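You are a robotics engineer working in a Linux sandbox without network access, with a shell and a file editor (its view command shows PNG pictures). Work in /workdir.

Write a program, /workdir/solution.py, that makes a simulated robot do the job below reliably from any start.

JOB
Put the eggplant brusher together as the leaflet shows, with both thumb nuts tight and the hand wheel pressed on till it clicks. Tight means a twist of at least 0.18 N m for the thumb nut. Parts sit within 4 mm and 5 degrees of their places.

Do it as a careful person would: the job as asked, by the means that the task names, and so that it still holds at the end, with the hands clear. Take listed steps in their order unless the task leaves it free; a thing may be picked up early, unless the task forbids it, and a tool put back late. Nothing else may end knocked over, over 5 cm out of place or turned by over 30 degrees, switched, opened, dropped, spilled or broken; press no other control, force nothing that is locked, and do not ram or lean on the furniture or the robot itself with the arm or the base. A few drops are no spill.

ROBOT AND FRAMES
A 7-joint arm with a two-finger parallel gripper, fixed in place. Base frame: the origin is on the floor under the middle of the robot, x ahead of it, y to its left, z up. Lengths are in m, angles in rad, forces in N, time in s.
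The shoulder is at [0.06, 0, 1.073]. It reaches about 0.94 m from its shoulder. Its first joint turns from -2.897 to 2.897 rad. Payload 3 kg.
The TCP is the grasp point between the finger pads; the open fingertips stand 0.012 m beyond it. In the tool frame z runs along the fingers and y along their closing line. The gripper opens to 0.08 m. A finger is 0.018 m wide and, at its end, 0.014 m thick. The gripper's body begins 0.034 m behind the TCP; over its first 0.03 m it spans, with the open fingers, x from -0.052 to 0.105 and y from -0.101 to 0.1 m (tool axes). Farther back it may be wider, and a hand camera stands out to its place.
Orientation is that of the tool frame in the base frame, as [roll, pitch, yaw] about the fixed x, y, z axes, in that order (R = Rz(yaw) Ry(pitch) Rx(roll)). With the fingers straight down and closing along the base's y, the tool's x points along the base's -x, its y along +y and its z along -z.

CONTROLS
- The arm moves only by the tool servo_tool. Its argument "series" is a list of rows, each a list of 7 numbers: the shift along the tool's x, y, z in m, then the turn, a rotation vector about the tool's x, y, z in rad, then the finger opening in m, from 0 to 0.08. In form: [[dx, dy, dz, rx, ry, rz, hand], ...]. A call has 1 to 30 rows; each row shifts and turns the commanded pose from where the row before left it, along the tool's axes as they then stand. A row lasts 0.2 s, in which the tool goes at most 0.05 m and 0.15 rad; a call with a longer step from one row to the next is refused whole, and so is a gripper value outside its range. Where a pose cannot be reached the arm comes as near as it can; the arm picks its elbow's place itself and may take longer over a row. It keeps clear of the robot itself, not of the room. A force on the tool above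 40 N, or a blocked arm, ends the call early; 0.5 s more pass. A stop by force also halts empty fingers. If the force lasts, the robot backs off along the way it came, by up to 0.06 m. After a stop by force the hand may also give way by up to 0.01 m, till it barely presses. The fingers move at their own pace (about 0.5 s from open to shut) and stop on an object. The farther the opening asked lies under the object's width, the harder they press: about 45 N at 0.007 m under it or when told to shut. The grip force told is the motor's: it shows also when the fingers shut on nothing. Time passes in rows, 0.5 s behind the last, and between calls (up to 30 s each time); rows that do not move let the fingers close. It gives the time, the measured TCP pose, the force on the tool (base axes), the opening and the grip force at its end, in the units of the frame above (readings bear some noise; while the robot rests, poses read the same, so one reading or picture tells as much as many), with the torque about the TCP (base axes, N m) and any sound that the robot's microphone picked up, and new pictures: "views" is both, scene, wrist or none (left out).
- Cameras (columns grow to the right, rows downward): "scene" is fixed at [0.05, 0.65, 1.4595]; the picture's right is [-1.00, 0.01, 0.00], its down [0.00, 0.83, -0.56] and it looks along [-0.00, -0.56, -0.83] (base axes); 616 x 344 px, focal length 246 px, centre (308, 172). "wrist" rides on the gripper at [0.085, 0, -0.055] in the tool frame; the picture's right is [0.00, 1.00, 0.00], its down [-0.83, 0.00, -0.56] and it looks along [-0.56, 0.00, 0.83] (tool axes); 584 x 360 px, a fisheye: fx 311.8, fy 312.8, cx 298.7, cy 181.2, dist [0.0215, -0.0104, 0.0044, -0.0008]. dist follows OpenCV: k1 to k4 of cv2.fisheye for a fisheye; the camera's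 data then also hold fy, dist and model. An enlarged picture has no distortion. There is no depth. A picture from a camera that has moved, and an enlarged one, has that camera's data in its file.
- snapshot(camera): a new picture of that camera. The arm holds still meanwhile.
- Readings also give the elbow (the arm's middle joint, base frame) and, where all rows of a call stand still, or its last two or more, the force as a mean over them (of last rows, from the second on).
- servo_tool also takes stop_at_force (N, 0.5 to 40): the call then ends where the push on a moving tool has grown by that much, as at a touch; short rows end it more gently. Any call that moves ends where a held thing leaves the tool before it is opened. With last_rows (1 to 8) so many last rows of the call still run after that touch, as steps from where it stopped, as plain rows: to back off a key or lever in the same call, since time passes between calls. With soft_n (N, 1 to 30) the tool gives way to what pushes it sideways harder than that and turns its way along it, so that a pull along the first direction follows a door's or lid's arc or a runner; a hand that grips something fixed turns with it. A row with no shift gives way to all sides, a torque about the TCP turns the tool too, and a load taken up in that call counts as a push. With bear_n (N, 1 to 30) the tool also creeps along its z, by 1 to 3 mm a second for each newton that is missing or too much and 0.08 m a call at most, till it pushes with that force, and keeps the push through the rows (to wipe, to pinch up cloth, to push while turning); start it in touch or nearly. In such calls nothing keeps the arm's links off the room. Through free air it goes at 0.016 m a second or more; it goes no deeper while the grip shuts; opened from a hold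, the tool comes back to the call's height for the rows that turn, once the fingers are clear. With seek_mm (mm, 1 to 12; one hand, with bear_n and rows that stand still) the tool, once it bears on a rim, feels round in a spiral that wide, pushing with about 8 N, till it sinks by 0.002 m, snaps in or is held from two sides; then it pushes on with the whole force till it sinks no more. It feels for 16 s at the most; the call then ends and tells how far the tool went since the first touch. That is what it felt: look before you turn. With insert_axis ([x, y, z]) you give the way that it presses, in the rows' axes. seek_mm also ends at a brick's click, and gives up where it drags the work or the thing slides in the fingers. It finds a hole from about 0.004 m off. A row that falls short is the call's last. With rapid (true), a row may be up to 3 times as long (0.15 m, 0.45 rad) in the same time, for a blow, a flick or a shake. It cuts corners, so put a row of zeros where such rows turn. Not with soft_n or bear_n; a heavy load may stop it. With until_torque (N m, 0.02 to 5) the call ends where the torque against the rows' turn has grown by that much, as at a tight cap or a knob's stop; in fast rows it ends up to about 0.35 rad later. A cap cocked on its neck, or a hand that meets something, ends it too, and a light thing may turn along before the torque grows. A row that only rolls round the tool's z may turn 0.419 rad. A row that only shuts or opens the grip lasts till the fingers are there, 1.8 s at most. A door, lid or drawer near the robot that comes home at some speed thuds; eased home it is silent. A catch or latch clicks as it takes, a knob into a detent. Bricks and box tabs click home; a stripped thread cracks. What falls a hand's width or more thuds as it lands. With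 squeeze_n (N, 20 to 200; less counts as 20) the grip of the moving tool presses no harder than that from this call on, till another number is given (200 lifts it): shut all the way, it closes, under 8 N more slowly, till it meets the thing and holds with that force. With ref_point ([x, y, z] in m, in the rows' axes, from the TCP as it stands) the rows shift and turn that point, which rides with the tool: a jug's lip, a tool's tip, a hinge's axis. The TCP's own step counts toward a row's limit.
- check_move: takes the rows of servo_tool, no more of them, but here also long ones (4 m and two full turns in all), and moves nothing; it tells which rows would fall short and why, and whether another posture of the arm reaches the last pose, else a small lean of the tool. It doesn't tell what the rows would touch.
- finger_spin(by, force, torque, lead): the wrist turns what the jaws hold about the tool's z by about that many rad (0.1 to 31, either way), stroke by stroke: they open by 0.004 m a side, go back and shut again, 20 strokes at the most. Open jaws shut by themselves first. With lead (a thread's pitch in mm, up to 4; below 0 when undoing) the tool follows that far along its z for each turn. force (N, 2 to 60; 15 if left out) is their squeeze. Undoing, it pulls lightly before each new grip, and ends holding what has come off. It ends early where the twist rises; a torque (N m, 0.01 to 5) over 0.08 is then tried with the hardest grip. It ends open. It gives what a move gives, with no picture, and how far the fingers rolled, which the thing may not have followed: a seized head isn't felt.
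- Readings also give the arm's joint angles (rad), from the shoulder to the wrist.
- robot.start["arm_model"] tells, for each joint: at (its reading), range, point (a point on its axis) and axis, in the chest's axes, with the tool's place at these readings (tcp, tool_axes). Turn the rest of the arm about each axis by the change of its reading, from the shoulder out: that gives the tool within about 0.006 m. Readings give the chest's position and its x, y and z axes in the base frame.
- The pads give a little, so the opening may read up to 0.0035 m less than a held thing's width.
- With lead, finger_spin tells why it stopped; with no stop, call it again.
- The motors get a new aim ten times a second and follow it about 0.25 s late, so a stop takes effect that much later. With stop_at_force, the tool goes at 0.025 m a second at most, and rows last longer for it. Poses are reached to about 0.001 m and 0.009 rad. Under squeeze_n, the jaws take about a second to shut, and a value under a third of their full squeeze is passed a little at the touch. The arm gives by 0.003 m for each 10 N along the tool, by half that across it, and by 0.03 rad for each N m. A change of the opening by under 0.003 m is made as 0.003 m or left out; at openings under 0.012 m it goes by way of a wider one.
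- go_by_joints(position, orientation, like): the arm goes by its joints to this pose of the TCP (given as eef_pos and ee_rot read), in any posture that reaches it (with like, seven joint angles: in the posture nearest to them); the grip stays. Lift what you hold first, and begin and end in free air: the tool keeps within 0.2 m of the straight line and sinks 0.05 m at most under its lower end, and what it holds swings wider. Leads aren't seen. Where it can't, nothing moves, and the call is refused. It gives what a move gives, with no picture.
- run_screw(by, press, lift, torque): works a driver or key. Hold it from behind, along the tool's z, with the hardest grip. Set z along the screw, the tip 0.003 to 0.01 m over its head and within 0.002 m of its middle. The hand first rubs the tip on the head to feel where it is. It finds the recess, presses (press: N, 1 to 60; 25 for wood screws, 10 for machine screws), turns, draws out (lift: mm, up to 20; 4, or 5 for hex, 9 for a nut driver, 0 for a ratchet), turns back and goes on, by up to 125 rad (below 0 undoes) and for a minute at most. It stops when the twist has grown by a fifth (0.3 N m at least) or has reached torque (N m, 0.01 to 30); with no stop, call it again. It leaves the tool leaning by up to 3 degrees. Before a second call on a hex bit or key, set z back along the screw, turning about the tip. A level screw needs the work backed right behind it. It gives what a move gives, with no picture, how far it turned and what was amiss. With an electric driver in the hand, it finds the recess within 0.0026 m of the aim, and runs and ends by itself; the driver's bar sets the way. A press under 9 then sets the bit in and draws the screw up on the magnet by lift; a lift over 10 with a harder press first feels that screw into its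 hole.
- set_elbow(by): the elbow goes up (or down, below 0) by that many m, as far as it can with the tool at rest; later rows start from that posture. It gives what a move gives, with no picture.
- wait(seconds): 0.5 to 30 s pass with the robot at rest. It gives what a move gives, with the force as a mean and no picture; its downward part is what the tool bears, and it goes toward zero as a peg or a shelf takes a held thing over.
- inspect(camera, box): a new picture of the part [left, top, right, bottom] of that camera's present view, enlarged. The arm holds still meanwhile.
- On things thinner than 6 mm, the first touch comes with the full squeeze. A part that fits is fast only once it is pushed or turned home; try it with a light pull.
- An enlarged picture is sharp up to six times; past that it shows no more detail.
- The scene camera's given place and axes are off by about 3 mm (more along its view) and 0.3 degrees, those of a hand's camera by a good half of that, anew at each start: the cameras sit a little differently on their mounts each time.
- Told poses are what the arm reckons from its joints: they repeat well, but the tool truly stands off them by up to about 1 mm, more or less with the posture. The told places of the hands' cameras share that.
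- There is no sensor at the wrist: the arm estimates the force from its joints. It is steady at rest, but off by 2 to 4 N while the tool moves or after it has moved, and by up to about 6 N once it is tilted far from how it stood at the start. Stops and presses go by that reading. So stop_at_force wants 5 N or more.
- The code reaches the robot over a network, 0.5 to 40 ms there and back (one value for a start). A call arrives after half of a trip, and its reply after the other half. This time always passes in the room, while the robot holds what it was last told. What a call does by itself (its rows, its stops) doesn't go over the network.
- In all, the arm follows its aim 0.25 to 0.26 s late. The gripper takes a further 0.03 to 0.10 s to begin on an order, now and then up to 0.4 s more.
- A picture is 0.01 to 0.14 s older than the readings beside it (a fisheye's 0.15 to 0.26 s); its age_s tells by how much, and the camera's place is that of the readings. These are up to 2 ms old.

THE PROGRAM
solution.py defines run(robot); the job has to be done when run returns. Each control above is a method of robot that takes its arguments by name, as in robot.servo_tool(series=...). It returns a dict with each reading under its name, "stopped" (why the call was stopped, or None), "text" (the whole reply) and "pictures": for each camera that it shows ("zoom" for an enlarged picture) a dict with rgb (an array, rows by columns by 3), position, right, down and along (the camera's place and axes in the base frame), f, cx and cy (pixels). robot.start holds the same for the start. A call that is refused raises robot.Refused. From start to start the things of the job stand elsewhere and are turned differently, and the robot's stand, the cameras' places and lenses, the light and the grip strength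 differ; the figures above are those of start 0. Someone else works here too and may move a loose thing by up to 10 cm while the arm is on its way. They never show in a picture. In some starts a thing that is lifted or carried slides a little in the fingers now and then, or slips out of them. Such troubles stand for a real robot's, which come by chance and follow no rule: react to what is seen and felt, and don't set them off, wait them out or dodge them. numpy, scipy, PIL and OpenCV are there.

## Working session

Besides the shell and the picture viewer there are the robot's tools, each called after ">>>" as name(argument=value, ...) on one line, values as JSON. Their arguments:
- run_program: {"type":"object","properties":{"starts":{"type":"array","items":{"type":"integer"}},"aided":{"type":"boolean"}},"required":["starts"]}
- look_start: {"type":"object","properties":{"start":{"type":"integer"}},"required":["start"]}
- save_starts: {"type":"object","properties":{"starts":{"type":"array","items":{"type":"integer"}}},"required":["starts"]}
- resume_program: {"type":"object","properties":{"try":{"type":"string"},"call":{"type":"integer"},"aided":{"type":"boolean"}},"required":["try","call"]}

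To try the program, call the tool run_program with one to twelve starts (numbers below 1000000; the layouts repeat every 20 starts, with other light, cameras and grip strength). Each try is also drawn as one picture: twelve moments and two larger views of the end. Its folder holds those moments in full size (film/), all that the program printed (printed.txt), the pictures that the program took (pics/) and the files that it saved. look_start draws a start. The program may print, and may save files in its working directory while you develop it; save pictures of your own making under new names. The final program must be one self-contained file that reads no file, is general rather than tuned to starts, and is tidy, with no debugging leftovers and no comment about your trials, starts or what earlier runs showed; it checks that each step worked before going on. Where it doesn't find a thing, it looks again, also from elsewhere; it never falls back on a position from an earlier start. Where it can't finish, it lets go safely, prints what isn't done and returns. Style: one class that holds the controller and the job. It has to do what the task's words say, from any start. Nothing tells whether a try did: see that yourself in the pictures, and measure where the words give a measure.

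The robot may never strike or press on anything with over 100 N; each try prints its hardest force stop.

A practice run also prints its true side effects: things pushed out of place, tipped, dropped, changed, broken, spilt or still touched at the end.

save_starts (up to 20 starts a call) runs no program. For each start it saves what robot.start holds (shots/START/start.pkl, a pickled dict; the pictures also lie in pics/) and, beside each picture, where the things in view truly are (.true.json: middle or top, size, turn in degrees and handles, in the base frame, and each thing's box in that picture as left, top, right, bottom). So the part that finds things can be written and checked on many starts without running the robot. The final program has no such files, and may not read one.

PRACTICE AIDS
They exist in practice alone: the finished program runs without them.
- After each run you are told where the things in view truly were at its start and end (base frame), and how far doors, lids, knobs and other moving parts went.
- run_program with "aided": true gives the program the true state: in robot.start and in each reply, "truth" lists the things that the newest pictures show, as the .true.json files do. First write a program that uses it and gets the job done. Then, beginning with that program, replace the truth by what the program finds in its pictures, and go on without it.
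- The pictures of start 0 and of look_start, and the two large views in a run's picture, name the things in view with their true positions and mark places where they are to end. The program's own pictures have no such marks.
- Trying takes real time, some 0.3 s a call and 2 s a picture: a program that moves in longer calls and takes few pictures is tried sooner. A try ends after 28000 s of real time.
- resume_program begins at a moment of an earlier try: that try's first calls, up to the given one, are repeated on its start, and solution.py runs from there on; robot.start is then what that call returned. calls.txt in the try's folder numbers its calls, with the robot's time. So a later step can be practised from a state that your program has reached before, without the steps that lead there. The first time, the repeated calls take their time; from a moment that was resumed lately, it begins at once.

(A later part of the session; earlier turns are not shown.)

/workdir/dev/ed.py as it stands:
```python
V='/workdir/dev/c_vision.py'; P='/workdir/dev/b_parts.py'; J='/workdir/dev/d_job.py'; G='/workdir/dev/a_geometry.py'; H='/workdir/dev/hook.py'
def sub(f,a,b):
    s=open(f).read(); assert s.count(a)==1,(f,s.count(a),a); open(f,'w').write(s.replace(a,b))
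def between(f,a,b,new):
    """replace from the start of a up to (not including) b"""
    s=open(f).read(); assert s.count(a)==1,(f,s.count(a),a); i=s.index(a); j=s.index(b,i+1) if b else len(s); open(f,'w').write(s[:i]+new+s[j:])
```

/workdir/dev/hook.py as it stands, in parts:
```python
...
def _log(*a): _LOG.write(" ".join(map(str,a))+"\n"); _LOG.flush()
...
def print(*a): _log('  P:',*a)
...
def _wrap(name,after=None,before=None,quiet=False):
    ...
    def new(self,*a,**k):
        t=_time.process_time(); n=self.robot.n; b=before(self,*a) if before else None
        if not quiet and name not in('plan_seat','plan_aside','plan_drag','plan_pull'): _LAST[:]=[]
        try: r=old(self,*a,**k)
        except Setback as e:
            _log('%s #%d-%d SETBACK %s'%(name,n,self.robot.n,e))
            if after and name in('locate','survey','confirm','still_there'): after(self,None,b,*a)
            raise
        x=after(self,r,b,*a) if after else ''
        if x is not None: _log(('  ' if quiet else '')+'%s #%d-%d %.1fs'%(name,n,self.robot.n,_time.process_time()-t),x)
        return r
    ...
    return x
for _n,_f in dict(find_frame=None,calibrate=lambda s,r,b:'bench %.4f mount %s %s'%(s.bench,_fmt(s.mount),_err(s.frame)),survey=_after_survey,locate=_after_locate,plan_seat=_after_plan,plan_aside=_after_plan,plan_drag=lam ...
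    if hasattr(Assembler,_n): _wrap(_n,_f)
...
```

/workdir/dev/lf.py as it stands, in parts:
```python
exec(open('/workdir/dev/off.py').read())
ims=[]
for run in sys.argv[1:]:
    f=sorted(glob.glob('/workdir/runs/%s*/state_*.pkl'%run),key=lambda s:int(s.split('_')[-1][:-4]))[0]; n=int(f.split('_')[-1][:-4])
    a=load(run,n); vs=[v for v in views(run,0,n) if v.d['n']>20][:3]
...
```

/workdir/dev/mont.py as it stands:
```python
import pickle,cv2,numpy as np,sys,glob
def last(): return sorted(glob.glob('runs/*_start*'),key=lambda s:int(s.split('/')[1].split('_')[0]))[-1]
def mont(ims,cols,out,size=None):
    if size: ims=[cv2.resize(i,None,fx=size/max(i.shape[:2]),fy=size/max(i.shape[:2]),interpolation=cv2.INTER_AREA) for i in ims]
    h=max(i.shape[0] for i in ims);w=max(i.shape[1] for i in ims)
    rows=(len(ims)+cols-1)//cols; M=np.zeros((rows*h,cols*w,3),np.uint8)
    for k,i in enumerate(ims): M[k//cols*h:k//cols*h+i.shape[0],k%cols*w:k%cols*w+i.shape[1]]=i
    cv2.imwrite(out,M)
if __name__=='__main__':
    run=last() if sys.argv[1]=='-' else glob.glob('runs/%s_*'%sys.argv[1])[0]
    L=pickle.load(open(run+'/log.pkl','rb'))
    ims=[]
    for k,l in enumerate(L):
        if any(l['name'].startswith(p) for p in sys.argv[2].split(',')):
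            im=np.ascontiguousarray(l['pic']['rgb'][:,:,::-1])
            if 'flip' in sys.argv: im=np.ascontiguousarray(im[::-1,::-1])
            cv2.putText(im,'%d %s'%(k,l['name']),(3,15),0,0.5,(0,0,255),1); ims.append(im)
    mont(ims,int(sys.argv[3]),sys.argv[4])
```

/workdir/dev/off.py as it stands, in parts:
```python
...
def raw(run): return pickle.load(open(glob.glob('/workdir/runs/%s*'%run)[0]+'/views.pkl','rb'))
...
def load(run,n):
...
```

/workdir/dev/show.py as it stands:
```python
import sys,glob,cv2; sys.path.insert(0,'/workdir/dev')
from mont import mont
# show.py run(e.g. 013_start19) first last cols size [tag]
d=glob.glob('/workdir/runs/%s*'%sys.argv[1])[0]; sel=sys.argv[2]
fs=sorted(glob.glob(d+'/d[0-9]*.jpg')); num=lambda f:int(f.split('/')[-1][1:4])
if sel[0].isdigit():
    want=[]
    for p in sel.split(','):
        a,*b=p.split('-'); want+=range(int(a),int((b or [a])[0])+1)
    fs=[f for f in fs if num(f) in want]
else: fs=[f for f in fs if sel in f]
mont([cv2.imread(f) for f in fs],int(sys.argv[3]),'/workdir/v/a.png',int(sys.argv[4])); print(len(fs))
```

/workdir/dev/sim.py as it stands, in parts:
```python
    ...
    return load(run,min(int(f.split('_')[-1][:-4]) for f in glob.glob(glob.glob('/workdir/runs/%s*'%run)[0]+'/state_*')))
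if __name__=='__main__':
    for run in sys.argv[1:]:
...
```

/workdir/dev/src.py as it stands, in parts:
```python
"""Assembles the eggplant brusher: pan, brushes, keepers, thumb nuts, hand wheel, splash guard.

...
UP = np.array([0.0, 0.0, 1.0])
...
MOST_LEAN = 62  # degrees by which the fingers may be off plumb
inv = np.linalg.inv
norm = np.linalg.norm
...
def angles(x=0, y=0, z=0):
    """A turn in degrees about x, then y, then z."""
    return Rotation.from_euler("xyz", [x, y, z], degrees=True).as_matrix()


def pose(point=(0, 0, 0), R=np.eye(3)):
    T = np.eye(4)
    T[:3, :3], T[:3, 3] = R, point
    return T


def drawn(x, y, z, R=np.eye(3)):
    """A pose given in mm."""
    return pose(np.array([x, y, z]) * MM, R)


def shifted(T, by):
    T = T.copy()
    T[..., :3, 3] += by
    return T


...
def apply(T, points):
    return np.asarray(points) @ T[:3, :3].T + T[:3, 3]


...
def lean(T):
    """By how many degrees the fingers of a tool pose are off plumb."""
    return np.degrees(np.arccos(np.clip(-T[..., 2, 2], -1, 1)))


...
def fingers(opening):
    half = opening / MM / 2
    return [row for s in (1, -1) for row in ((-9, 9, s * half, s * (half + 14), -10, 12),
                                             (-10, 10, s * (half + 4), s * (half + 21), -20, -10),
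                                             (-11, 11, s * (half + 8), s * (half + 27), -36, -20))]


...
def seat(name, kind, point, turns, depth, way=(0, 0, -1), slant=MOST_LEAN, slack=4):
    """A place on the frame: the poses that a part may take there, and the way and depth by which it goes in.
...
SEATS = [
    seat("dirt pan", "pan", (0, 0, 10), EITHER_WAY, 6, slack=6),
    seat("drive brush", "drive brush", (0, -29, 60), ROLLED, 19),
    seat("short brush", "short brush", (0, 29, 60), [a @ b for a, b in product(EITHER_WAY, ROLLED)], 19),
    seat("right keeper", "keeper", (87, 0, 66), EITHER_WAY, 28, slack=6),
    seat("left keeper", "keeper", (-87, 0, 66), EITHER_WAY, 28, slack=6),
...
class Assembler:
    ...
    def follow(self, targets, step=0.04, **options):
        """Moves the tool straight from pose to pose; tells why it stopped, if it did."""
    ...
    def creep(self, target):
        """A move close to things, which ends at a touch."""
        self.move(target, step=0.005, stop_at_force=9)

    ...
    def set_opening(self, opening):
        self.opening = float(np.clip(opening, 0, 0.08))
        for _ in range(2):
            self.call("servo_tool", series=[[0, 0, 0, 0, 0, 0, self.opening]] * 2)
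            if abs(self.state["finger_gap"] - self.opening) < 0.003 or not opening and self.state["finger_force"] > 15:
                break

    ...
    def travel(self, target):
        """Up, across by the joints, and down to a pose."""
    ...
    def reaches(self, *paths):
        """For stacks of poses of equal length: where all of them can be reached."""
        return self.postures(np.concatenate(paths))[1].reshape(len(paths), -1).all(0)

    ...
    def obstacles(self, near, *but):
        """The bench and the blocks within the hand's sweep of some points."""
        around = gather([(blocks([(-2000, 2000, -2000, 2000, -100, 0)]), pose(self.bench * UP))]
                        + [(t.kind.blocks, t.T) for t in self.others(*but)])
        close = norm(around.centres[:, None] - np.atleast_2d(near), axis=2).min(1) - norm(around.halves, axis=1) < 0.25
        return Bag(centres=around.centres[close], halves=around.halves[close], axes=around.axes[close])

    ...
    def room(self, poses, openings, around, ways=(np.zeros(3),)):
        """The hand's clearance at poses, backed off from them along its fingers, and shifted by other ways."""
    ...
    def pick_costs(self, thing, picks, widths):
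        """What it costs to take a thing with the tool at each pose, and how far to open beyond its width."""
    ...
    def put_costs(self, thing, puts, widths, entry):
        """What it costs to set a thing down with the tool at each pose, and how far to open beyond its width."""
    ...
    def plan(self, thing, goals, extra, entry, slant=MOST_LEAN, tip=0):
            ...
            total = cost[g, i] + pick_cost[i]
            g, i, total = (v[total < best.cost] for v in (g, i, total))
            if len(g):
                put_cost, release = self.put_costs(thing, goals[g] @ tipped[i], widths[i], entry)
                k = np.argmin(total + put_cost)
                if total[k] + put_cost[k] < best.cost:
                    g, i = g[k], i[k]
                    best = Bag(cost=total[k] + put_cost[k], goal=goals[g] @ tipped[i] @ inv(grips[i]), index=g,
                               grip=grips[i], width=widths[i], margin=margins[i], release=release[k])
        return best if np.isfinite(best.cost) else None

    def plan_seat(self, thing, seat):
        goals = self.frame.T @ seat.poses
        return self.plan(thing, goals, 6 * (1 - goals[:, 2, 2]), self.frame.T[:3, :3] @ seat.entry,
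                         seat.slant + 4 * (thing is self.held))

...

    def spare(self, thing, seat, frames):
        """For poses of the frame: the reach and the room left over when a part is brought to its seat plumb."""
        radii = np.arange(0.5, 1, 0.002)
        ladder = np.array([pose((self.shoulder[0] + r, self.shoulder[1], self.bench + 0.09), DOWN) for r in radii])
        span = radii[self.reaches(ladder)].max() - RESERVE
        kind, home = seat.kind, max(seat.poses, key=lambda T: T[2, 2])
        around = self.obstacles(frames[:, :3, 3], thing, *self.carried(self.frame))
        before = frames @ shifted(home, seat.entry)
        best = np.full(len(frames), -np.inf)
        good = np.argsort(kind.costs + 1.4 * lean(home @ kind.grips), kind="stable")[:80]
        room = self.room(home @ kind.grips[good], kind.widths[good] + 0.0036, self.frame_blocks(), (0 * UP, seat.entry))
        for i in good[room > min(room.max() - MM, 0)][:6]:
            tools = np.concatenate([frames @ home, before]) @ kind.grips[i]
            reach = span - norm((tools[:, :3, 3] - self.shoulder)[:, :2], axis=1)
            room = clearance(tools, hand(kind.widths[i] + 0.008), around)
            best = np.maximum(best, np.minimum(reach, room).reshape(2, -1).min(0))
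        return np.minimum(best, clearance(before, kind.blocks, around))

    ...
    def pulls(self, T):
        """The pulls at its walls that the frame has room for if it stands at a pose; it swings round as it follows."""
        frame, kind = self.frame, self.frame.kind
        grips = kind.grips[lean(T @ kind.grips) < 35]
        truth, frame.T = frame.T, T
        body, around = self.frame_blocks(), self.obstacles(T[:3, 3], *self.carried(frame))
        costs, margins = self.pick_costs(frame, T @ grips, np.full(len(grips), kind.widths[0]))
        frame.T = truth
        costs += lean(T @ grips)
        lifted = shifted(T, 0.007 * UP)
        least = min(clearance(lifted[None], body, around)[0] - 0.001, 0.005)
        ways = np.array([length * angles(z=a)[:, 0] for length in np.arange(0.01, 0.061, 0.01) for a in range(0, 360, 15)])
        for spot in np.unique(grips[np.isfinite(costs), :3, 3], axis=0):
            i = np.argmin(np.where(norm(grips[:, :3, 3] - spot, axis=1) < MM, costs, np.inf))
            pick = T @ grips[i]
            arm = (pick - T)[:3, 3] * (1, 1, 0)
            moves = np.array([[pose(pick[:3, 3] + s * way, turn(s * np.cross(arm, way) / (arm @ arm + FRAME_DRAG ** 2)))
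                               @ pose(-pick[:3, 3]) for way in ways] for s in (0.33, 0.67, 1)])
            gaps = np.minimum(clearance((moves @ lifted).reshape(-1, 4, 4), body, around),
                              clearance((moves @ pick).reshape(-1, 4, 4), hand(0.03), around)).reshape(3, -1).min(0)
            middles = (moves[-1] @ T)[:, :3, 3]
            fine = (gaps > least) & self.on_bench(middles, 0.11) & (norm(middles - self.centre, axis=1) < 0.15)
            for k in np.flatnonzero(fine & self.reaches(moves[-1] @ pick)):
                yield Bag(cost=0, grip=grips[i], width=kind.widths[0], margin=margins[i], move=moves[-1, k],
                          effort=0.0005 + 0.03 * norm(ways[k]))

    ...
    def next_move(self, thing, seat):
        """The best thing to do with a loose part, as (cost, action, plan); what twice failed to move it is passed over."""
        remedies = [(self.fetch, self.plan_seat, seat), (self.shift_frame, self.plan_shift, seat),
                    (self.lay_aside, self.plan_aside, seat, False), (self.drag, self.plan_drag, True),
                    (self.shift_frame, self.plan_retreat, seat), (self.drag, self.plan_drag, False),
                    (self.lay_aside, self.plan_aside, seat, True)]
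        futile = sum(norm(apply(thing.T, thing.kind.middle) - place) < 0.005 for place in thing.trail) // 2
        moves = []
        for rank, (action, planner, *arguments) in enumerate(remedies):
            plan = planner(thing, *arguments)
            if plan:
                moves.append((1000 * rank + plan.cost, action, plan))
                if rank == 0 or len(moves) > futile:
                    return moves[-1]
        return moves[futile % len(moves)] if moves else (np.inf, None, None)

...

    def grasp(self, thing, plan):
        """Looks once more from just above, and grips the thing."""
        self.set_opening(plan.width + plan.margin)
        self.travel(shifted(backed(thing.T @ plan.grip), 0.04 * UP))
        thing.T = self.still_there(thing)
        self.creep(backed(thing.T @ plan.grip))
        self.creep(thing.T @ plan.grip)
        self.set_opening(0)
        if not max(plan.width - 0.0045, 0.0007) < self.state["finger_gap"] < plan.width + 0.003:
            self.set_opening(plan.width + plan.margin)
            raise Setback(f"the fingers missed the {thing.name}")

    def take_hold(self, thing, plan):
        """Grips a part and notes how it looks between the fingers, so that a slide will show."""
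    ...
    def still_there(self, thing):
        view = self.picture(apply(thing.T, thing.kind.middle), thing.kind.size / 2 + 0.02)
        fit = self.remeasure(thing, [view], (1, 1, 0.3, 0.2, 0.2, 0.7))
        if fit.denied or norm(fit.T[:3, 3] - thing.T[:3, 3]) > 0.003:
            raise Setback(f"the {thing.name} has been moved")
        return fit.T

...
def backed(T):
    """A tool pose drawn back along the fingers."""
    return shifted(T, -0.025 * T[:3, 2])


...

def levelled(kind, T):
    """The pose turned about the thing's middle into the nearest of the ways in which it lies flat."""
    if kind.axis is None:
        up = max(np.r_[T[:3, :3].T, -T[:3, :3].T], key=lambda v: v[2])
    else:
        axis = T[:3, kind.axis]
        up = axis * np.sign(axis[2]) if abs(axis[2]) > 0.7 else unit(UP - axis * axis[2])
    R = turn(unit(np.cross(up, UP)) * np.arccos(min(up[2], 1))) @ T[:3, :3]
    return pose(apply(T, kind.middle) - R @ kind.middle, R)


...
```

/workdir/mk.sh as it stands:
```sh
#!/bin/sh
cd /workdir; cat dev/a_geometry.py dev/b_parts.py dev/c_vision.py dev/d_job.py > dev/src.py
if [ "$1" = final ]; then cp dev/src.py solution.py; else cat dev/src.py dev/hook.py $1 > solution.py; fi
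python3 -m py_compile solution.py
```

View /workdir/v/a.png

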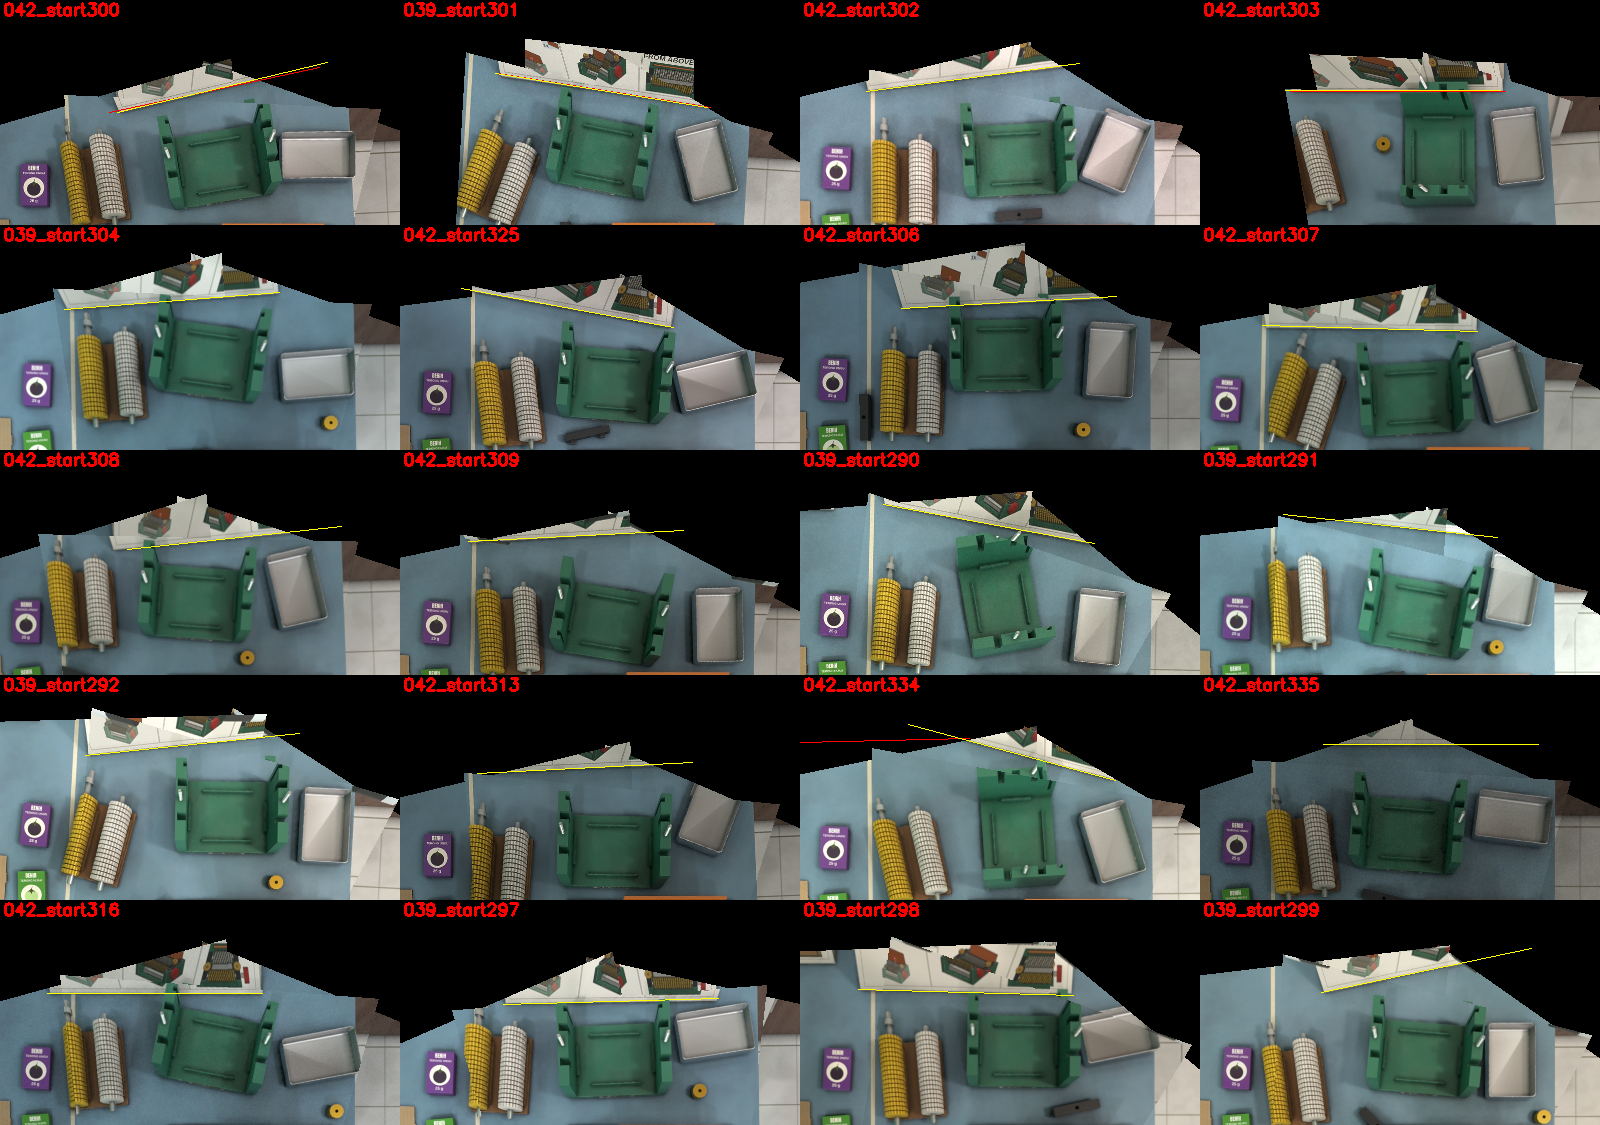

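```bash
cd /workdir && export OMP_NUM_THREADS=1 && cat > dev/gl.py <<'E'
exec(open('/workdir/dev/off.py').read())
def last(run):
    f=sorted(glob.glob('/workdir/runs/%s*/state_*.pkl'%run),key=lambda s:int(s.split('_')[-1][:-4]))[-1]; return int(f.split('_')[-1][:-4])
R=['042_start%d'%s for s in (300,302,303,306,307,308,309,313,316,325,334,335)]
if __name__=='__main__':
  ims=[]
  for run in R:
    n=last(run); a=load(run,n); T=a.guard.T
    c=apply(T,np.array([[-.083,0,0],[.083,0,0],[.083,0,.085],[-.083,0,.085]]))
    print(run,n,'slope %.0f'%np.degrees(np.arccos(abs(T[2,1]))),'corner z',np.round((c[:,2]-a.bench)*1000),'r %.2f'%norm((apply(T,a.guard.kind.middle)-a.shoulder)[:2]),'truth z %.0f'%(min(raw(run)[-1]['truth']['splash guard'],key=lambda x:0)['centre'][2]*1000),'err',np.round((apply(T,a.guard.kind.middle)-raw(run)[-1]['truth']['splash guard'][0]['centre'])*1000))
    im=cv2.imread(sorted(glob.glob('runs/%s/d*.jpg'%run))[-1]); im=cv2.resize(im,(400,400)); cv2.putText(im,run,(3,35),0,0.55,(0,0,255),2); ims.append(im)
  cv2.imwrite('v/a.png',np.vstack([np.hstack(ims[i:i+4]) for i in range(0,len(ims),4)]))
E
python3 dev/gl.py
```

```text
042_start300 391 slope 46 corner z [-0.  0. 61. 61.] r 0.64 truth z 772 err [-0.  0.  1.]
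042_start302 405 slope 11 corner z [28. 28. 11. 12.] r 0.49 truth z 761 err [-1. -0. -1.]
042_start303 562 slope 16 corner z [25. 31.  7.  2.] r 0.62 truth z 757 err [-0.  0. -0.]
042_start306 500 slope 6 corner z [26. 19. 11. 18.] r 0.55 truth z 760 err [-0.  1. -1.]
042_start307 416 slope 66 corner z [-1.  0. 78. 77.] r 0.59 truth z 780 err [-0.  1. -1.]
042_start308 503 slope 90 corner z [ 8.  8. 93. 93.] r 0.59 truth z 790 err [-0. -1.  0.]
042_start309 423 slope 30 corner z [54. 53. 10. 11.] r 0.56 truth z 773 err [-0.  1. -0.]
042_start313 431 slope 25 corner z [ 9. 77. 84. 16.] r 0.61 truth z 787 err [-0.  1. -1.]
042_start316 451 slope 47 corner z [-0. -1. 62. 62.] r 0.59 truth z 772 err [ 1. -1. -1.]
042_start325 438 slope 23 corner z [ 0.  0. 33. 33.] r 0.62 truth z 758 err [ 1.  0. -0.]
042_start334 499 slope 71 corner z [-1. -1. 79. 79.] r 0.58 truth z 780 err [ 1.  0. -0.]
042_start335 483 slope 0 corner z [10. 10. 10. 10.] r 0.47 truth z 751 err [-0. -0. -0.]
```

View /workdir/v/a.png

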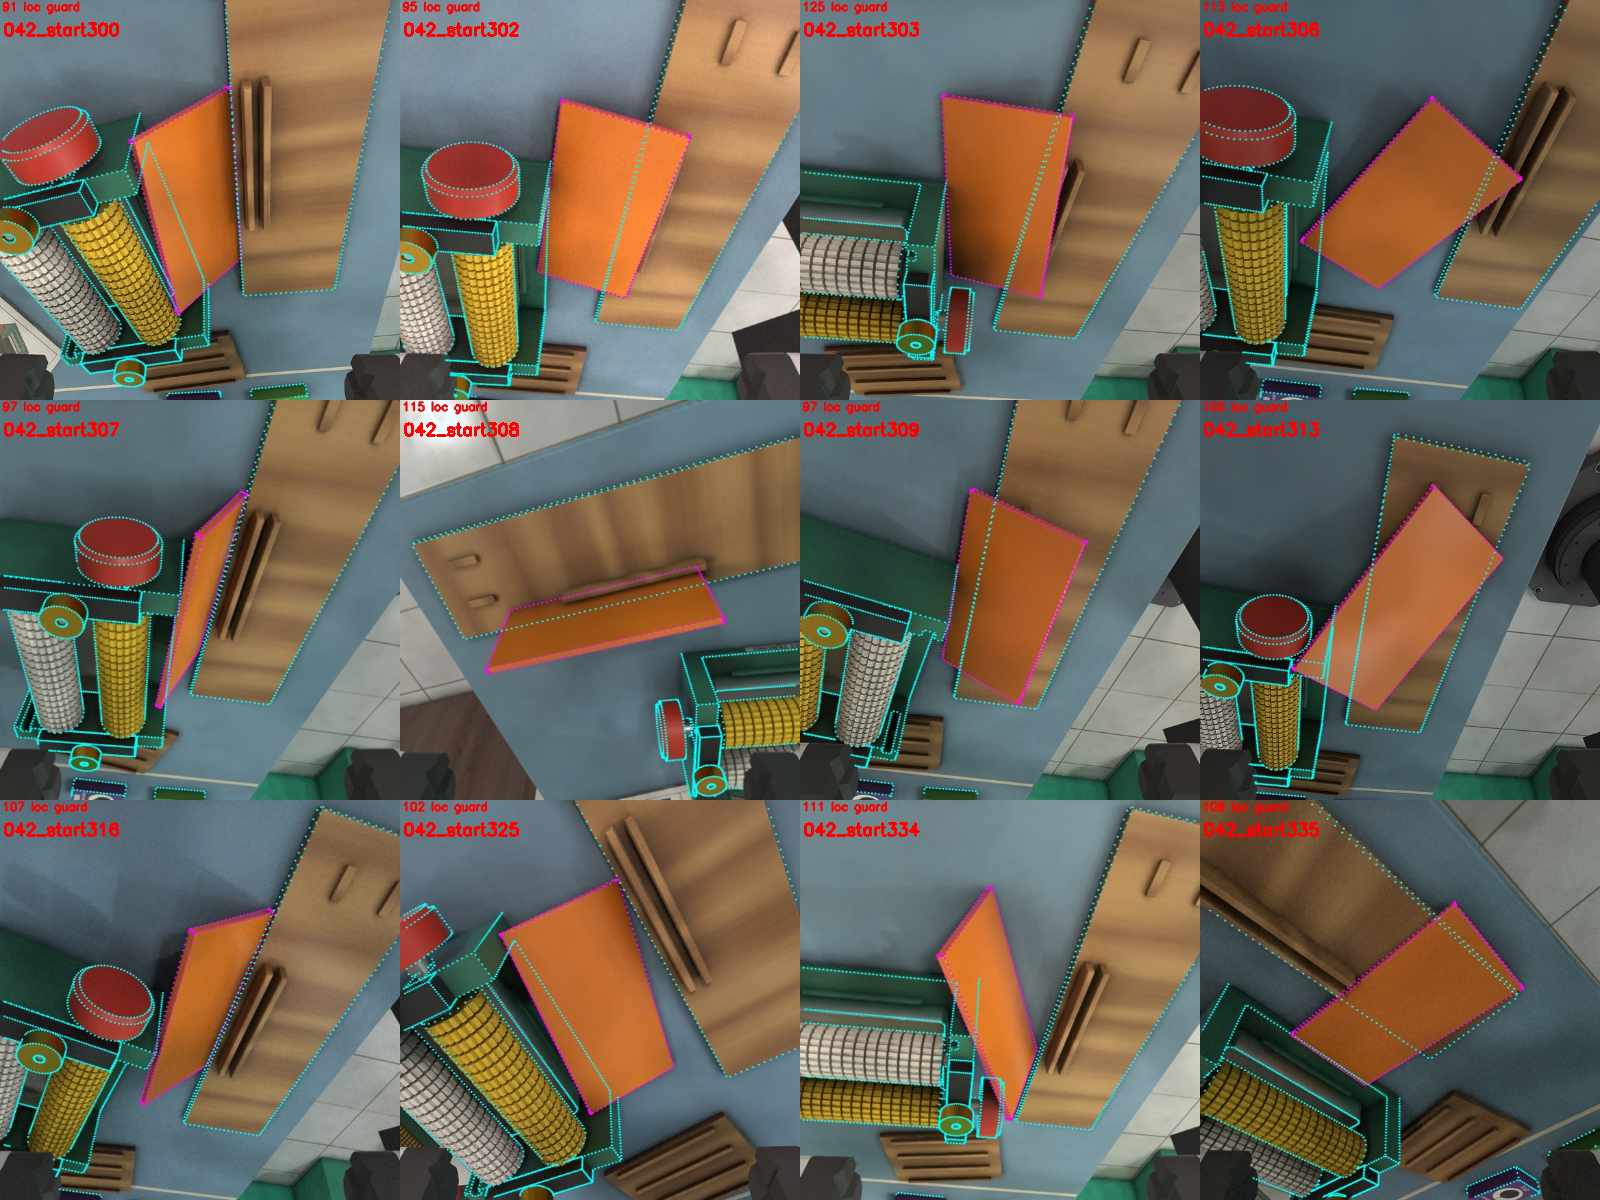

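```bash
cd /workdir && cat dev/a_geometry.py
```

```text
"""Assembles the eggplant brusher: pan, brushes, keepers, thumb nuts, hand wheel, splash guard.

Every thing is found by its colour and outline in the hand camera's pictures and then measured by
fitting its edges. Grips are chosen against a block model of the hand and of what stands around.
Drawings of the parts are in mm and degrees; all else is in m and rad.
"""
from itertools import islice, product
from types import SimpleNamespace as Bag

import cv2
import numpy as np
from scipy.spatial.transform import Rotation

MM = 1e-3
UP = np.array([0.0, 0.0, 1.0])
DOWN = np.diag([-1.0, 1.0, -1.0])  # the tool's axes with the fingers straight down
MOST_LEAN = 62  # degrees by which the fingers may be off plumb
inv = np.linalg.inv
norm = np.linalg.norm


# ---------------------------------------------------------------- geometry

def turn(vector):
    return Rotation.from_rotvec(vector).as_matrix()


def turn_vector(R):
    return Rotation.from_matrix(R).as_rotvec()


def angles(x=0, y=0, z=0):
    """A turn in degrees about x, then y, then z."""
    return Rotation.from_euler("xyz", [x, y, z], degrees=True).as_matrix()


def pose(point=(0, 0, 0), R=np.eye(3)):
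    T = np.eye(4)
    T[:3, :3], T[:3, 3] = R, point
    return T


def drawn(x, y, z, R=np.eye(3)):
    """A pose given in mm."""
    return pose(np.array([x, y, z]) * MM, R)


def shifted(T, by):
    T = T.copy()
    T[..., :3, 3] += by
    return T


def blend(A, B, share):
    """The pose at a share of the straight way from one pose to another."""
    swing = turn_vector(A[:3, :3].T @ B[:3, :3]) * np.clip(share, 0, 1)
    return pose(A[:3, 3] + share * (B[:3, 3] - A[:3, 3]), A[:3, :3] @ turn(swing))


def apply(T, points):
    return np.asarray(points) @ T[:3, :3].T + T[:3, 3]


def unit(v):
    return v / np.maximum(norm(v, axis=-1, keepdims=True), 1e-12)


def lean(T):
    """By how many degrees the fingers of a tool pose are off plumb."""
    return np.degrees(np.arccos(np.clip(-T[..., 2, 2], -1, 1)))


def hull(points):
    return cv2.convexHull(np.float32(points[:, :2]))[:, 0]


def within(outline, points, margin):
    """Which points lie inside a convex outline, seen from above, by more than a margin."""
    sides = unit(np.roll(outline, -1, 0) - outline)
    inward = np.c_[-sides[:, 1], sides[:, 0]]
    return (points[..., :2] @ inward.T - (outline * inward).sum(1)).min(-1) > margin


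def prism(outline, z0, z1, R=np.eye(3)):
    """A convex solid; each edge holds its two ends and the normals of its two faces."""
    n = len(outline)
    low, high = (np.c_[np.array(outline, float), np.full(n, z)] * MM @ R.T for z in (z0, z1))
    following = np.roll(np.arange(n), -1)
    up = np.tile(R[:, 2], (n, 1))
    side = unit(np.cross(low[following] - low, up))
    normals = np.vstack([side, -up[:1], up[:1]])
    edges = np.concatenate([np.stack([low, low[following], side, -up], 1),
                            np.stack([high, high[following], side, up], 1),
                            np.stack([low[following], high[following], side, side[following]], 1)])
    return Bag(corners=np.vstack([low, high]), normals=normals, edges=edges,
               offsets=(normals * np.vstack([low, low[:1], high[:1]])).sum(1))


def box(x0, x1, y0, y1, z0, z1):
    (x0, x1), (y0, y1) = sorted((x0, x1)), sorted((y0, y1))
    return prism([(x0, y0), (x1, y0), (x1, y1), (x0, y1)], z0, z1)


def cylinder(radius, z0, z1, R=np.eye(3), centre=(0, 0), sides=24):
    a = np.arange(sides) * 2 * np.pi / sides
    return prism(np.c_[np.cos(a), np.sin(a)] * radius + centre, z0, z1, R)


def hole(radius, z, facing, R=np.eye(3)):
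    """The edges of a hole's rim in a face that looks along +z or -z."""
    edges = cylinder(radius, z - 1, z, R, sides=16).edges[16:32]
    edges[:, 2], edges[:, 3] = 0, R[:, 2] * facing
    return edges


def blocks(rows):
    """Boxes for collision and sight tests, from rows of x, y and z ranges."""
    spans = np.array(rows, float).reshape(-1, 3, 2) * MM
    return Bag(centres=spans.mean(2), halves=np.abs(spans[..., 1] - spans[..., 0]) / 2,
               axes=np.tile(np.eye(3), (len(spans), 1, 1)))


def gather(items):
    """One set of blocks from (blocks, pose) pairs."""
    return Bag(centres=np.vstack([apply(T, b.centres) for b, T in items]),
               halves=np.vstack([b.halves for b, _ in items]),
               axes=np.concatenate([T[:3, :3] @ b.axes for b, T in items]))


def block_corners(b):
    signs = np.array(list(product((-1, 1), repeat=3)))
    return b.centres[:, None] + (signs * b.halves[:, None]) @ b.axes.transpose(0, 2, 1)


def clearance(poses, body, around):
    """For each pose of a body its distance from the blocks around, up to 0.03; below 0 it overlaps."""
    R = np.einsum("nji,mjk->nmki", poses[:, :3, :3], around.axes)
    offset = np.einsum("nji,nmj->nmi", poses[:, :3, :3], around.centres - poses[:, None, :3, 3])
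    between = offset[:, :, None] - body.centres
    spread = np.abs(R)
    gaps = np.maximum(
        (np.abs(between) - body.halves - np.einsum("nmki,mk->nmi", spread, around.halves)[:, :, None]).max(3),
        (np.abs(between @ R.swapaxes(2, 3)) - body.halves @ spread.swapaxes(2, 3) - around.halves[:, None]).max(3))
    n, m, k = np.nonzero(gaps < 0.01)
    edgewise = unit(np.cross(np.eye(3)[None, :, None], R[n, m][:, None]).reshape(-1, 9, 3))
    more = (np.abs(edgewise @ between[n, m, k][..., None]) - np.abs(edgewise) @ body.halves[k][..., None]
            - np.abs(edgewise @ R[n, m].swapaxes(1, 2)) @ around.halves[m][..., None])[..., 0]
    gaps[n, m, k] = np.maximum(gaps[n, m, k], np.where(norm(edgewise, axis=2) > 0.5, more, -1).max(1))
    return np.minimum(gaps.min((1, 2)), 0.03)


def behind_blocks(around, points, eye):
    """Which points the blocks hide from the eye."""
    start = np.einsum("nmi,mij->nmj", points[:, None] - around.centres, around.axes)
    way = np.einsum("ni,mij->nmj", eye - points, around.axes)
    way[np.abs(way) < 1e-9] = 1e-9
    slack = np.sign(way) * np.maximum(around.halves - 0.3 * MM, 0.1 * MM)
    enter, leave = ((-slack - start) / way).max(2), ((slack - start) / way).min(2)
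    return (np.minimum(leave, 0.95) > np.maximum(enter, 0.005)).any(1)


def behind_solids(solids, points, eye):
    """Which points the convex solids hide from the eye."""
    hidden = np.zeros(len(points), bool)
    for solid in solids:
        way = (eye - points) @ solid.normals.T
        way[np.abs(way) < 1e-9] = 1e-9
        t = (solid.offsets - 0.15 * MM - points @ solid.normals.T) / way
        hidden |= np.where(way > 0, t, 1).min(1) > np.maximum(np.where(way < 0, t, 0).max(1), 0)
    return hidden
```

```bash
cd /workdir && export OMP_NUM_THREADS=1 && python3 - <<'E'
exec(open('/workdir/dev/ed.py').read())
sub(J,'''    def spare(self, thing, seat, frames):''','''    def plan_pry(self, thing, seat):
        """A grip on a long edge of the fallen guard, with the fingers askew to it, and the way that swings it upright."""
        if thing is not self.guard or not thing.dropped:
            return None
        kind = thing.kind
        few = lean(kind.grips) < 50
        grips = np.concatenate([kind.grips[few], shifted(kind.grips[few], 0.01 * UP)])
        puts = [self.frame.T @ home @ grips for home in seat.poses]
        costs = np.r_[kind.costs[few], kind.costs[few] + 25] + lean(grips)
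        costs += np.min([self.put_costs(thing, put, np.full(len(put), 0.005), seat.entry)[0] for put in puts], 0)
        options = []
        for T, roll in product((thing.T, thing.T @ drawn(0, 0, 85, angles(x=180))), range(0, 81, 10)):
            rise = -np.degrees(np.arctan2(T[2, 1], T[2, 2]))
            picks, gaps = askew(grips, roll * np.sign(rise))
            fine = np.flatnonzero(np.isfinite(costs) & (gaps < 0.068) & (lean(T @ picks) < MOST_LEAN))
            if roll < abs(rise) < 100 and len(fine):
                cost, margins = self.pick_costs(thing, T @ picks[fine], gaps[fine].round(3))
                options += [Bag(cost=c + costs[i] + 2 * roll, T=T, rise=rise, roll=roll * np.sign(rise), grip=grips[i],
                                width=0.005, margin=m) for i, c, m in zip(fine, cost, margins) if np.isfinite(c)]
        around, shares = self.obstacles(thing.T[:3, 3], thing), np.linspace(0, 1, 9)
        for plan in sorted(options, key=lambda plan: plan.cost)[:60]:
            tools, gaps = zip(*(askew(plan.grip, (1 - share) * plan.roll) for share in shares))
            arc = np.array([plan.T @ pose(R=angles(x=share * plan.rise)) for share in shares]) @ tools
            for drift in (0, 0.3, 0.6, 1):  # where the arc meets things, the foot is drawn after the hand
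                plan.path = shifted(arc, drift * shares[:, None] * (arc[0] - arc)[:, :3, 3] * (1, 1, 0))
                if (self.room(plan.path, np.array(gaps), around) > 0).all() and self.reaches(plan.path).all():
                    plan.opening = gaps[0] + plan.margin
                    return plan
        return None

    def spare(self, thing, seat, frames):''')
sub(J,'''def levelled(kind, T):''','''def askew(grips, roll):
    """Grips on the guard, rolled round its top edge till one pad meets that edge and the other fingertip the face;
    with the gaps between the fingers."""
    depth = 0.085 - grips[..., 2, 3] - 0.012 * grips[..., 2, 2] + 0.009 * np.abs(grips[..., 2, 0])
    gaps = (depth * abs(np.sin(np.radians(roll))) + 0.005) / np.cos(np.radians(roll))
    edge, across = drawn(0, 2.5 * np.sign(roll), 85), np.array([0, -np.sign(roll), 0])
    return edge @ pose(R=angles(x=roll)) @ inv(edge) @ shifted(grips, (gaps[..., None] - 0.005) / 2 * across), gaps


def levelled(kind, T):''')
E
cat > dev/gp.py <<'E'
import sys; __name__='x'
exec(open('/workdir/dev/gl.py').read())
for run,n in [(r,last(r)) for r in R]+[('039_start301',429),('039_start301',580)]:
    try: a=load(run,n)
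    except Exception as e: print(run,e); continue
    g=a.guard
    if g.T is None: print(run,'None'); continue
    g.dropped=True
    if g.T[2,2]<0: g.T=g.T@drawn(0,0,85,angles(x=180))
    t=time.time(); p=a.plan_seat(g,SEATS[-1]); q=a.plan_pry(g,SEATS[-1])
    print(run,n,'slope %.0f'%np.degrees(np.arccos(abs(g.T[2,1]))),'seat',p and round(p.cost),'pry',q and 'cost %.0f rise %.0f roll %.0f at %s lean %.0f open %.0f end off %.0f'%(q.cost,q.rise,q.roll,np.round(q.grip[:3,3]*1000),lean(q.path[0]),q.opening*1000,1000*norm((q.path[-1]-q.T@pose(R=angles(x=q.rise))@q.grip)[:3,3])),'%.1fs'%(time.time()-t))
E
ls runs/039_start301/state*; python3 dev/gp.py
```

```text
runs/039_start301/state_104.pkl
runs/039_start301/state_143.pkl
runs/039_start301/state_182.pkl
runs/039_start301/state_221.pkl
runs/039_start301/state_260.pkl
runs/039_start301/state_301.pkl
runs/039_start301/state_343.pkl
runs/039_start301/state_383.pkl
runs/039_start301/state_39.pkl
runs/039_start301/state_429.pkl
runs/039_start301/state_452.pkl
runs/039_start301/state_459.pkl
runs/039_start301/state_566.pkl
runs/039_start301/state_573.pkl
042_start300 391 slope 46 seat None pry None 6.5s
042_start302 405 slope 11 seat None pry cost 158 rise 79 roll 50 at [35.  0. 89.] lean 30 open 24 end off 0 5.1s
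042_start303 562 slope 16 seat None pry cost 132 rise 74 roll 40 at [55.  0. 89.] lean 34 open 21 end off 24 5.4s
042_start306 500 slope 6 seat None pry cost 173 rise 85 roll 60 at [35.  0. 89.] lean 25 open 38 end off 0 7.8s
042_start307 416 slope 66 seat None pry cost 109 rise -24 roll -20 at [-5.  0. 89.] lean 4 open 13 end off 0 4.7s
042_start308 503 slope 90 seat 21 pry cost 15 rise 0 roll 0 at [-35.   0.  72.] lean 15 open 17 end off 0 2.9s
042_start309 423 slope 30 seat None pry cost 40 rise 60 roll 20 at [35.  0. 72.] lean 40 open 26 end off 0 6.5s
042_start313 431 slope 25 seat None pry cost 98 rise -85 roll -40 at [15.  0. 72.] lean 50 open 40 end off 0 6.1s
042_start316 451 slope 47 seat None pry cost 52 rise -43 roll -10 at [-55.   0.  79.] lean 36 open 21 end off 0 6.6s
042_start325 438 slope 23 seat None pry None 7.9s
042_start334 499 slope 71 seat 29 pry cost 17 rise -19 roll -0 at [-55.   0.  79.] lean 19 open 17 end off 0 4.0s
042_start335 483 slope 0 seat None pry None 6.9s
039_start301 None
039_start301 [Errno 2] No such file or directory: '/workdir/runs/039_start301/state_580.pkl'
```

```bash
cd /workdir && export OMP_NUM_THREADS=1 && python3 - <<'E'
exec(open('/workdir/dev/ed.py').read())
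between(J,'''    def grasp(self, thing, plan):''','''        if not max(plan.width - 0.0045''','''    def grasp(self, thing, plan):
        """Looks once more from just above and grips the thing; if the plan's path goes on, it is raised along that."""
        first, *onward = plan.path
        self.set_opening(plan.span + plan.margin)
        self.travel(shifted(backed(thing.T @ first), 0.04 * UP))
        thing.T = self.still_there(thing)
        self.creep(backed(thing.T @ first))
        self.creep(thing.T @ first)
        self.set_opening(0)
        if onward:
            self.follow(thing.T @ onward, step=0.005)
            thing.T = self.tool @ inv(plan.grip)
''')
sub(J,'''                               grip=grips[i], width=widths[i], margin=margins[i], release=release[k])''','''                               grip=grips[i], path=[grips[i]], width=widths[i], span=widths[i], margin=margins[i],
                               release=release[k])''')
sub(J,'''yield Bag(cost=0, grip=grips[i], width=kind.widths[0], margin=margins[i], move=moves[-1, k],
                          effort=0.0005 + 0.03 * norm(ways[k]))''','''yield Bag(cost=0, grip=grips[i], path=[grips[i]], width=kind.widths[0], span=kind.widths[0],
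                          margin=margins[i], move=moves[-1, k], effort=0.0005 + 0.03 * norm(ways[k]))''')
sub(J,'''                plan.path = shifted(arc, drift * shares[:, None] * (arc[0] - arc)[:, :3, 3] * (1, 1, 0))
                if (self.room(plan.path, np.array(gaps), around) > 0).all() and self.reaches(plan.path).all():
                    plan.opening = gaps[0] + plan.margin
                    return plan''','''                path = shifted(arc, drift * shares[:, None] * (arc[0] - arc)[:, :3, 3] * (1, 1, 0))
                if (self.room(path, np.array(gaps), around) > 0).all() and self.reaches(path).all():
                    thing.T, plan.path, plan.span = plan.T, inv(plan.T) @ path, gaps[0]
                    return plan''')
sub(J,'''        remedies = [(self.fetch, self.plan_seat, seat), (self.shift_frame, self.plan_shift, seat),
''','''        remedies = [(self.fetch, self.plan_seat, seat), (self.fetch, self.plan_pry, seat),
                    (self.shift_frame, self.plan_shift, seat),
''')
sub(H,"plan_aside=_after_plan,","plan_aside=_after_plan,plan_pry=lambda s,q,b,*a:q and 'cost %.0f rise %.0f roll %.0f at %s lean %.0f span %.0f'%(q.cost,q.rise,q.roll,np.round(q.grip[:3,3]*1000),lean(q.T@q.path[0]),q.span*1000),")
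sub(H,"not in('plan_seat',","not in('plan_seat','plan_pry',")
E
cat rs.sh; cat > dev/x_pry.py <<'E'

# ---- experiment: watch the pry
_oldfollow=Assembler.follow
def _follow(s,targets,step=0.04,**k):
    if len(targets)==8 and not s.held:
        _log('   closed: gap %.1f force %s'%(s.state['finger_gap']*1000,s.state['force']))
        s.robot.snapshot(camera='wrist')
        for T in targets:
            r=_oldfollow(s,[T],step,**k); _log('   swing gap %.1f force %s %s'%(s.state['finger_gap']*1000,s.state['force'],r))
            s.robot.snapshot(camera='wrist')
        return r
    return _oldfollow(s,targets,step,**k)
Assembler.follow=_follow
TRIES=3
E
./rs.sh 042_start302 405 dev/x_pry.py
```

```text
#!/bin/sh
# rs.sh run call [extra]
cd /workdir; ./mk.sh $3; echo "
RESUME='$(ls -d /workdir/runs/$1* | head -1)/state_$2.pkl'" >> solution.py
```

>>> resume_program(try="042_start302", call=405, aided=true)

```text
start 302: the program ran to its end; ended at 994 s after 47 calls; force stops 1, the hardest at 40 N; side effects: none; picture: runs/043_start302/film.png
truly, at the start (base frame, m): brusher frame middle [0.538, 0.329, 0.791], turned -42.0 degrees; dirt pan middle [0.682, 0.2, 0.751], turned 22.0 degrees; drive brush middle [0.335, 0.477, 0.769], turned -45.0 degrees; short brush middle [0.372, 0.418, 0.769], turned -45.0 degrees; bearing keeper middle [0.258, 0.328, 0.75], turned -133.0 degrees; bearing keeper middle [0.464, 0.247, 0.75], turned -130.0 degrees; splash guard middle [0.499, 0.16, 0.79], turned -45.0 degrees; thumb nut middle [0.355, 0.151, 0.748], turned 43.0 degrees; thumb nut middle [0.585, 0.006, 0.748], turned 81.0 degrees; hand wheel middle [0.551, 0.059, 0.775], turned -135.0 degrees; seed packet middle [0.185, 0.473, 0.749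], turned -41.0 degrees; roller rest middle [0.347, 0.442, 0.747], turned -45.0 degrees; seed packet middle [0.276, 0.565, 0.749], turned -48.0 degrees; brown mailer right inner wall middle [0.141, 0.552, 0.741], turned to -0.0 degrees (shut 90.0, open 0.0); brown mailer right wall top middle [0.117, 0.576, 0.741], turned to -0.0 degrees (shut 90.0, open 0.0); brown mailer right outer wall middle [0.093, 0.6, 0.741], turned to -0.0 degrees (shut 90.0, open 0.0)
truly, at the end (base frame, m): brusher frame middle [0.537, 0.329, 0.791], turned -42.0 degrees; dirt pan middle [0.538, 0.329, 0.761], turned 138.0 degrees; drive brush middle [0.529, 0.298, 0.801], turned -132.0 degrees; short brush middle [0.557, 0.35, 0.801], turned 48.0 degrees; bearing keeper middle [0.602, 0.271, 0.817], turned 138.0 degrees; bearing keeper middle [0.472, 0.387, 0.817], turned 138.0 degrees; splash guard middle [0.509, 0.205, 0.761], turned -47.0 degrees; thumb nut middle [0.473, 0.387, 0.835], turned -165.0 degrees; thumb nut middle [0.602, 0.27, 0.835], turned 87.0 degrees; hand wheel middle [0.604, 0.229, 0.801], turned -132.0 degrees; fittings board middle [0.462, 0.154, 0.752], turned -45.0 degrees; roller rest middle [0.347, 0.442, 0.747], turned -45.0 degrees; seed packet middle [0.185, 0.473, 0.749], turned -41.0 degrees; brusher leaflet middle [0.654, 0.581, 0.873], turned -38.0 degrees; seed packet middle [0.276, 0.565, 0.749], turned -48.0 degrees
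truly, parts that move: brown mailer right inner wall turns from 90 (shut) to 0 (open) degrees: -0 at the start, -0 to -0 on the way, -0 at the end; brown mailer right wall top turns from 90 (shut) to 0 (open) degrees: -0 at the start, -0 to -0 on the way, -0 at the end; brown mailer right outer wall turns from 90 (shut) to 0 (open) degrees: -0 at the start, -0 to -0 on the way, -0 at the end
```

```bash
cd /workdir && cut -c1-200 runs/043_start302/log.txt; ls runs/043_start302/pics | head -60 | tr '\n' ' '
```

```text
--- dirt pan try 0 at #405
  P: The dirt pan is in place.
--- drive brush try 0 at #405
  P: The drive brush is in place.
--- short brush try 0 at #405
  P: The short brush is in place.
--- right keeper try 0 at #405
  P: The right keeper is in place.
--- left keeper try 0 at #405
  P: The left keeper is in place.
--- right thumb nut try 0 at #405
  P: The right thumb nut is in place.
--- left thumb nut try 0 at #405
  P: The left thumb nut is in place.
--- hand wheel try 0 at #405
  P: The hand wheel is in place.
--- splash guard try 0 at #405
locate #405-412 1.3s guard tilt 101.2 z 27.5 err [-0.7 -0.2 -1.7] d2
plan_seat #412-412 0.0s guard none
plan_pry #412-412 5.2s cost 160 rise 79 roll 60 at [35.  0. 89.] lean 19 span 24
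  still_there #415-417 0.1s [-0.3 0.0 -0.8 | 0.1 0.0 0.1]q0.85 f0.95 seen 0.95 d3
pick #412-419 SETBACK the hand was stopped on its way
  P: the hand was stopped on its way
recover #419-421 0.0s 
--- splash guard try 1 at #421
locate #421-428 1.1s guard tilt 78.2 z 11.0 err [-0.9  0.  -1.2] d5
plan_seat #428-428 0.0s guard none
plan_pry #428-428 5.2s cost 158 rise 78 roll 50 at [35.  0. 89.] lean 29 span 19
  still_there #431-433 0.1s [0.1 0.0 -0.7 | 0.0 0.1 0.0]q0.91 f0.93 seen 0.93 d6
   #435 servo_tool STOP stopped in row 5: the force on the tool passed its limit at 40 N (the readings are from after the stop); the commanded pose is now the measured one
pick #428-435 SETBACK the hand was stopped on its way
  P: the hand was stopped on its way
recover #435-437 0.0s 
--- splash guard try 2 at #437
locate #437-444 1.1s guard tilt 77.4 z 10.5 err [-0.9 -0.1 -1.1] d8
plan_seat #444-444 0.0s guard none
plan_pry #444-444 5.6s cost 154 rise 77 roll 50 at [35.  0. 89.] lean 28 span 19
  still_there #447-449 0.1s [-0.0 -0.2 -0.8 | -0.1 -0.0 -0.0]q0.73 f0.94 seen 0.94 d9
pick #444-451 SETBACK the hand was stopped on its way
  P: the hand was stopped on its way
  P: Not done: splash guard
calls 452 cpu 21
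453_zoom.json 453_zoom.png 457_zoom.json 457_zoom.png 460_zoom.json 460_zoom.png 466_zoom.json 466_zoom.png 474_zoom.json 474_zoom.png 477_zoom.json 477_zoom.png 482_zoom.json 482_zoom.png 491_zoom.json 491_zoom.png 494_zoom.json 494_zoom.png 499_zoom.json 499_zoom.png 
```

```bash
cd /workdir && python3 dev/show.py 043_start302 1,2,3,4,5,6 3 500; ls runs/043_start302/film
```

```text
6
00_0s.png
01_33s.png
02_76s.png
03_103s.png
04_132s.png
05_185s.png
06_237s.png
07_330s.png
08_409s.png
09_595s.png
10_920s.png
11_994s.png
```

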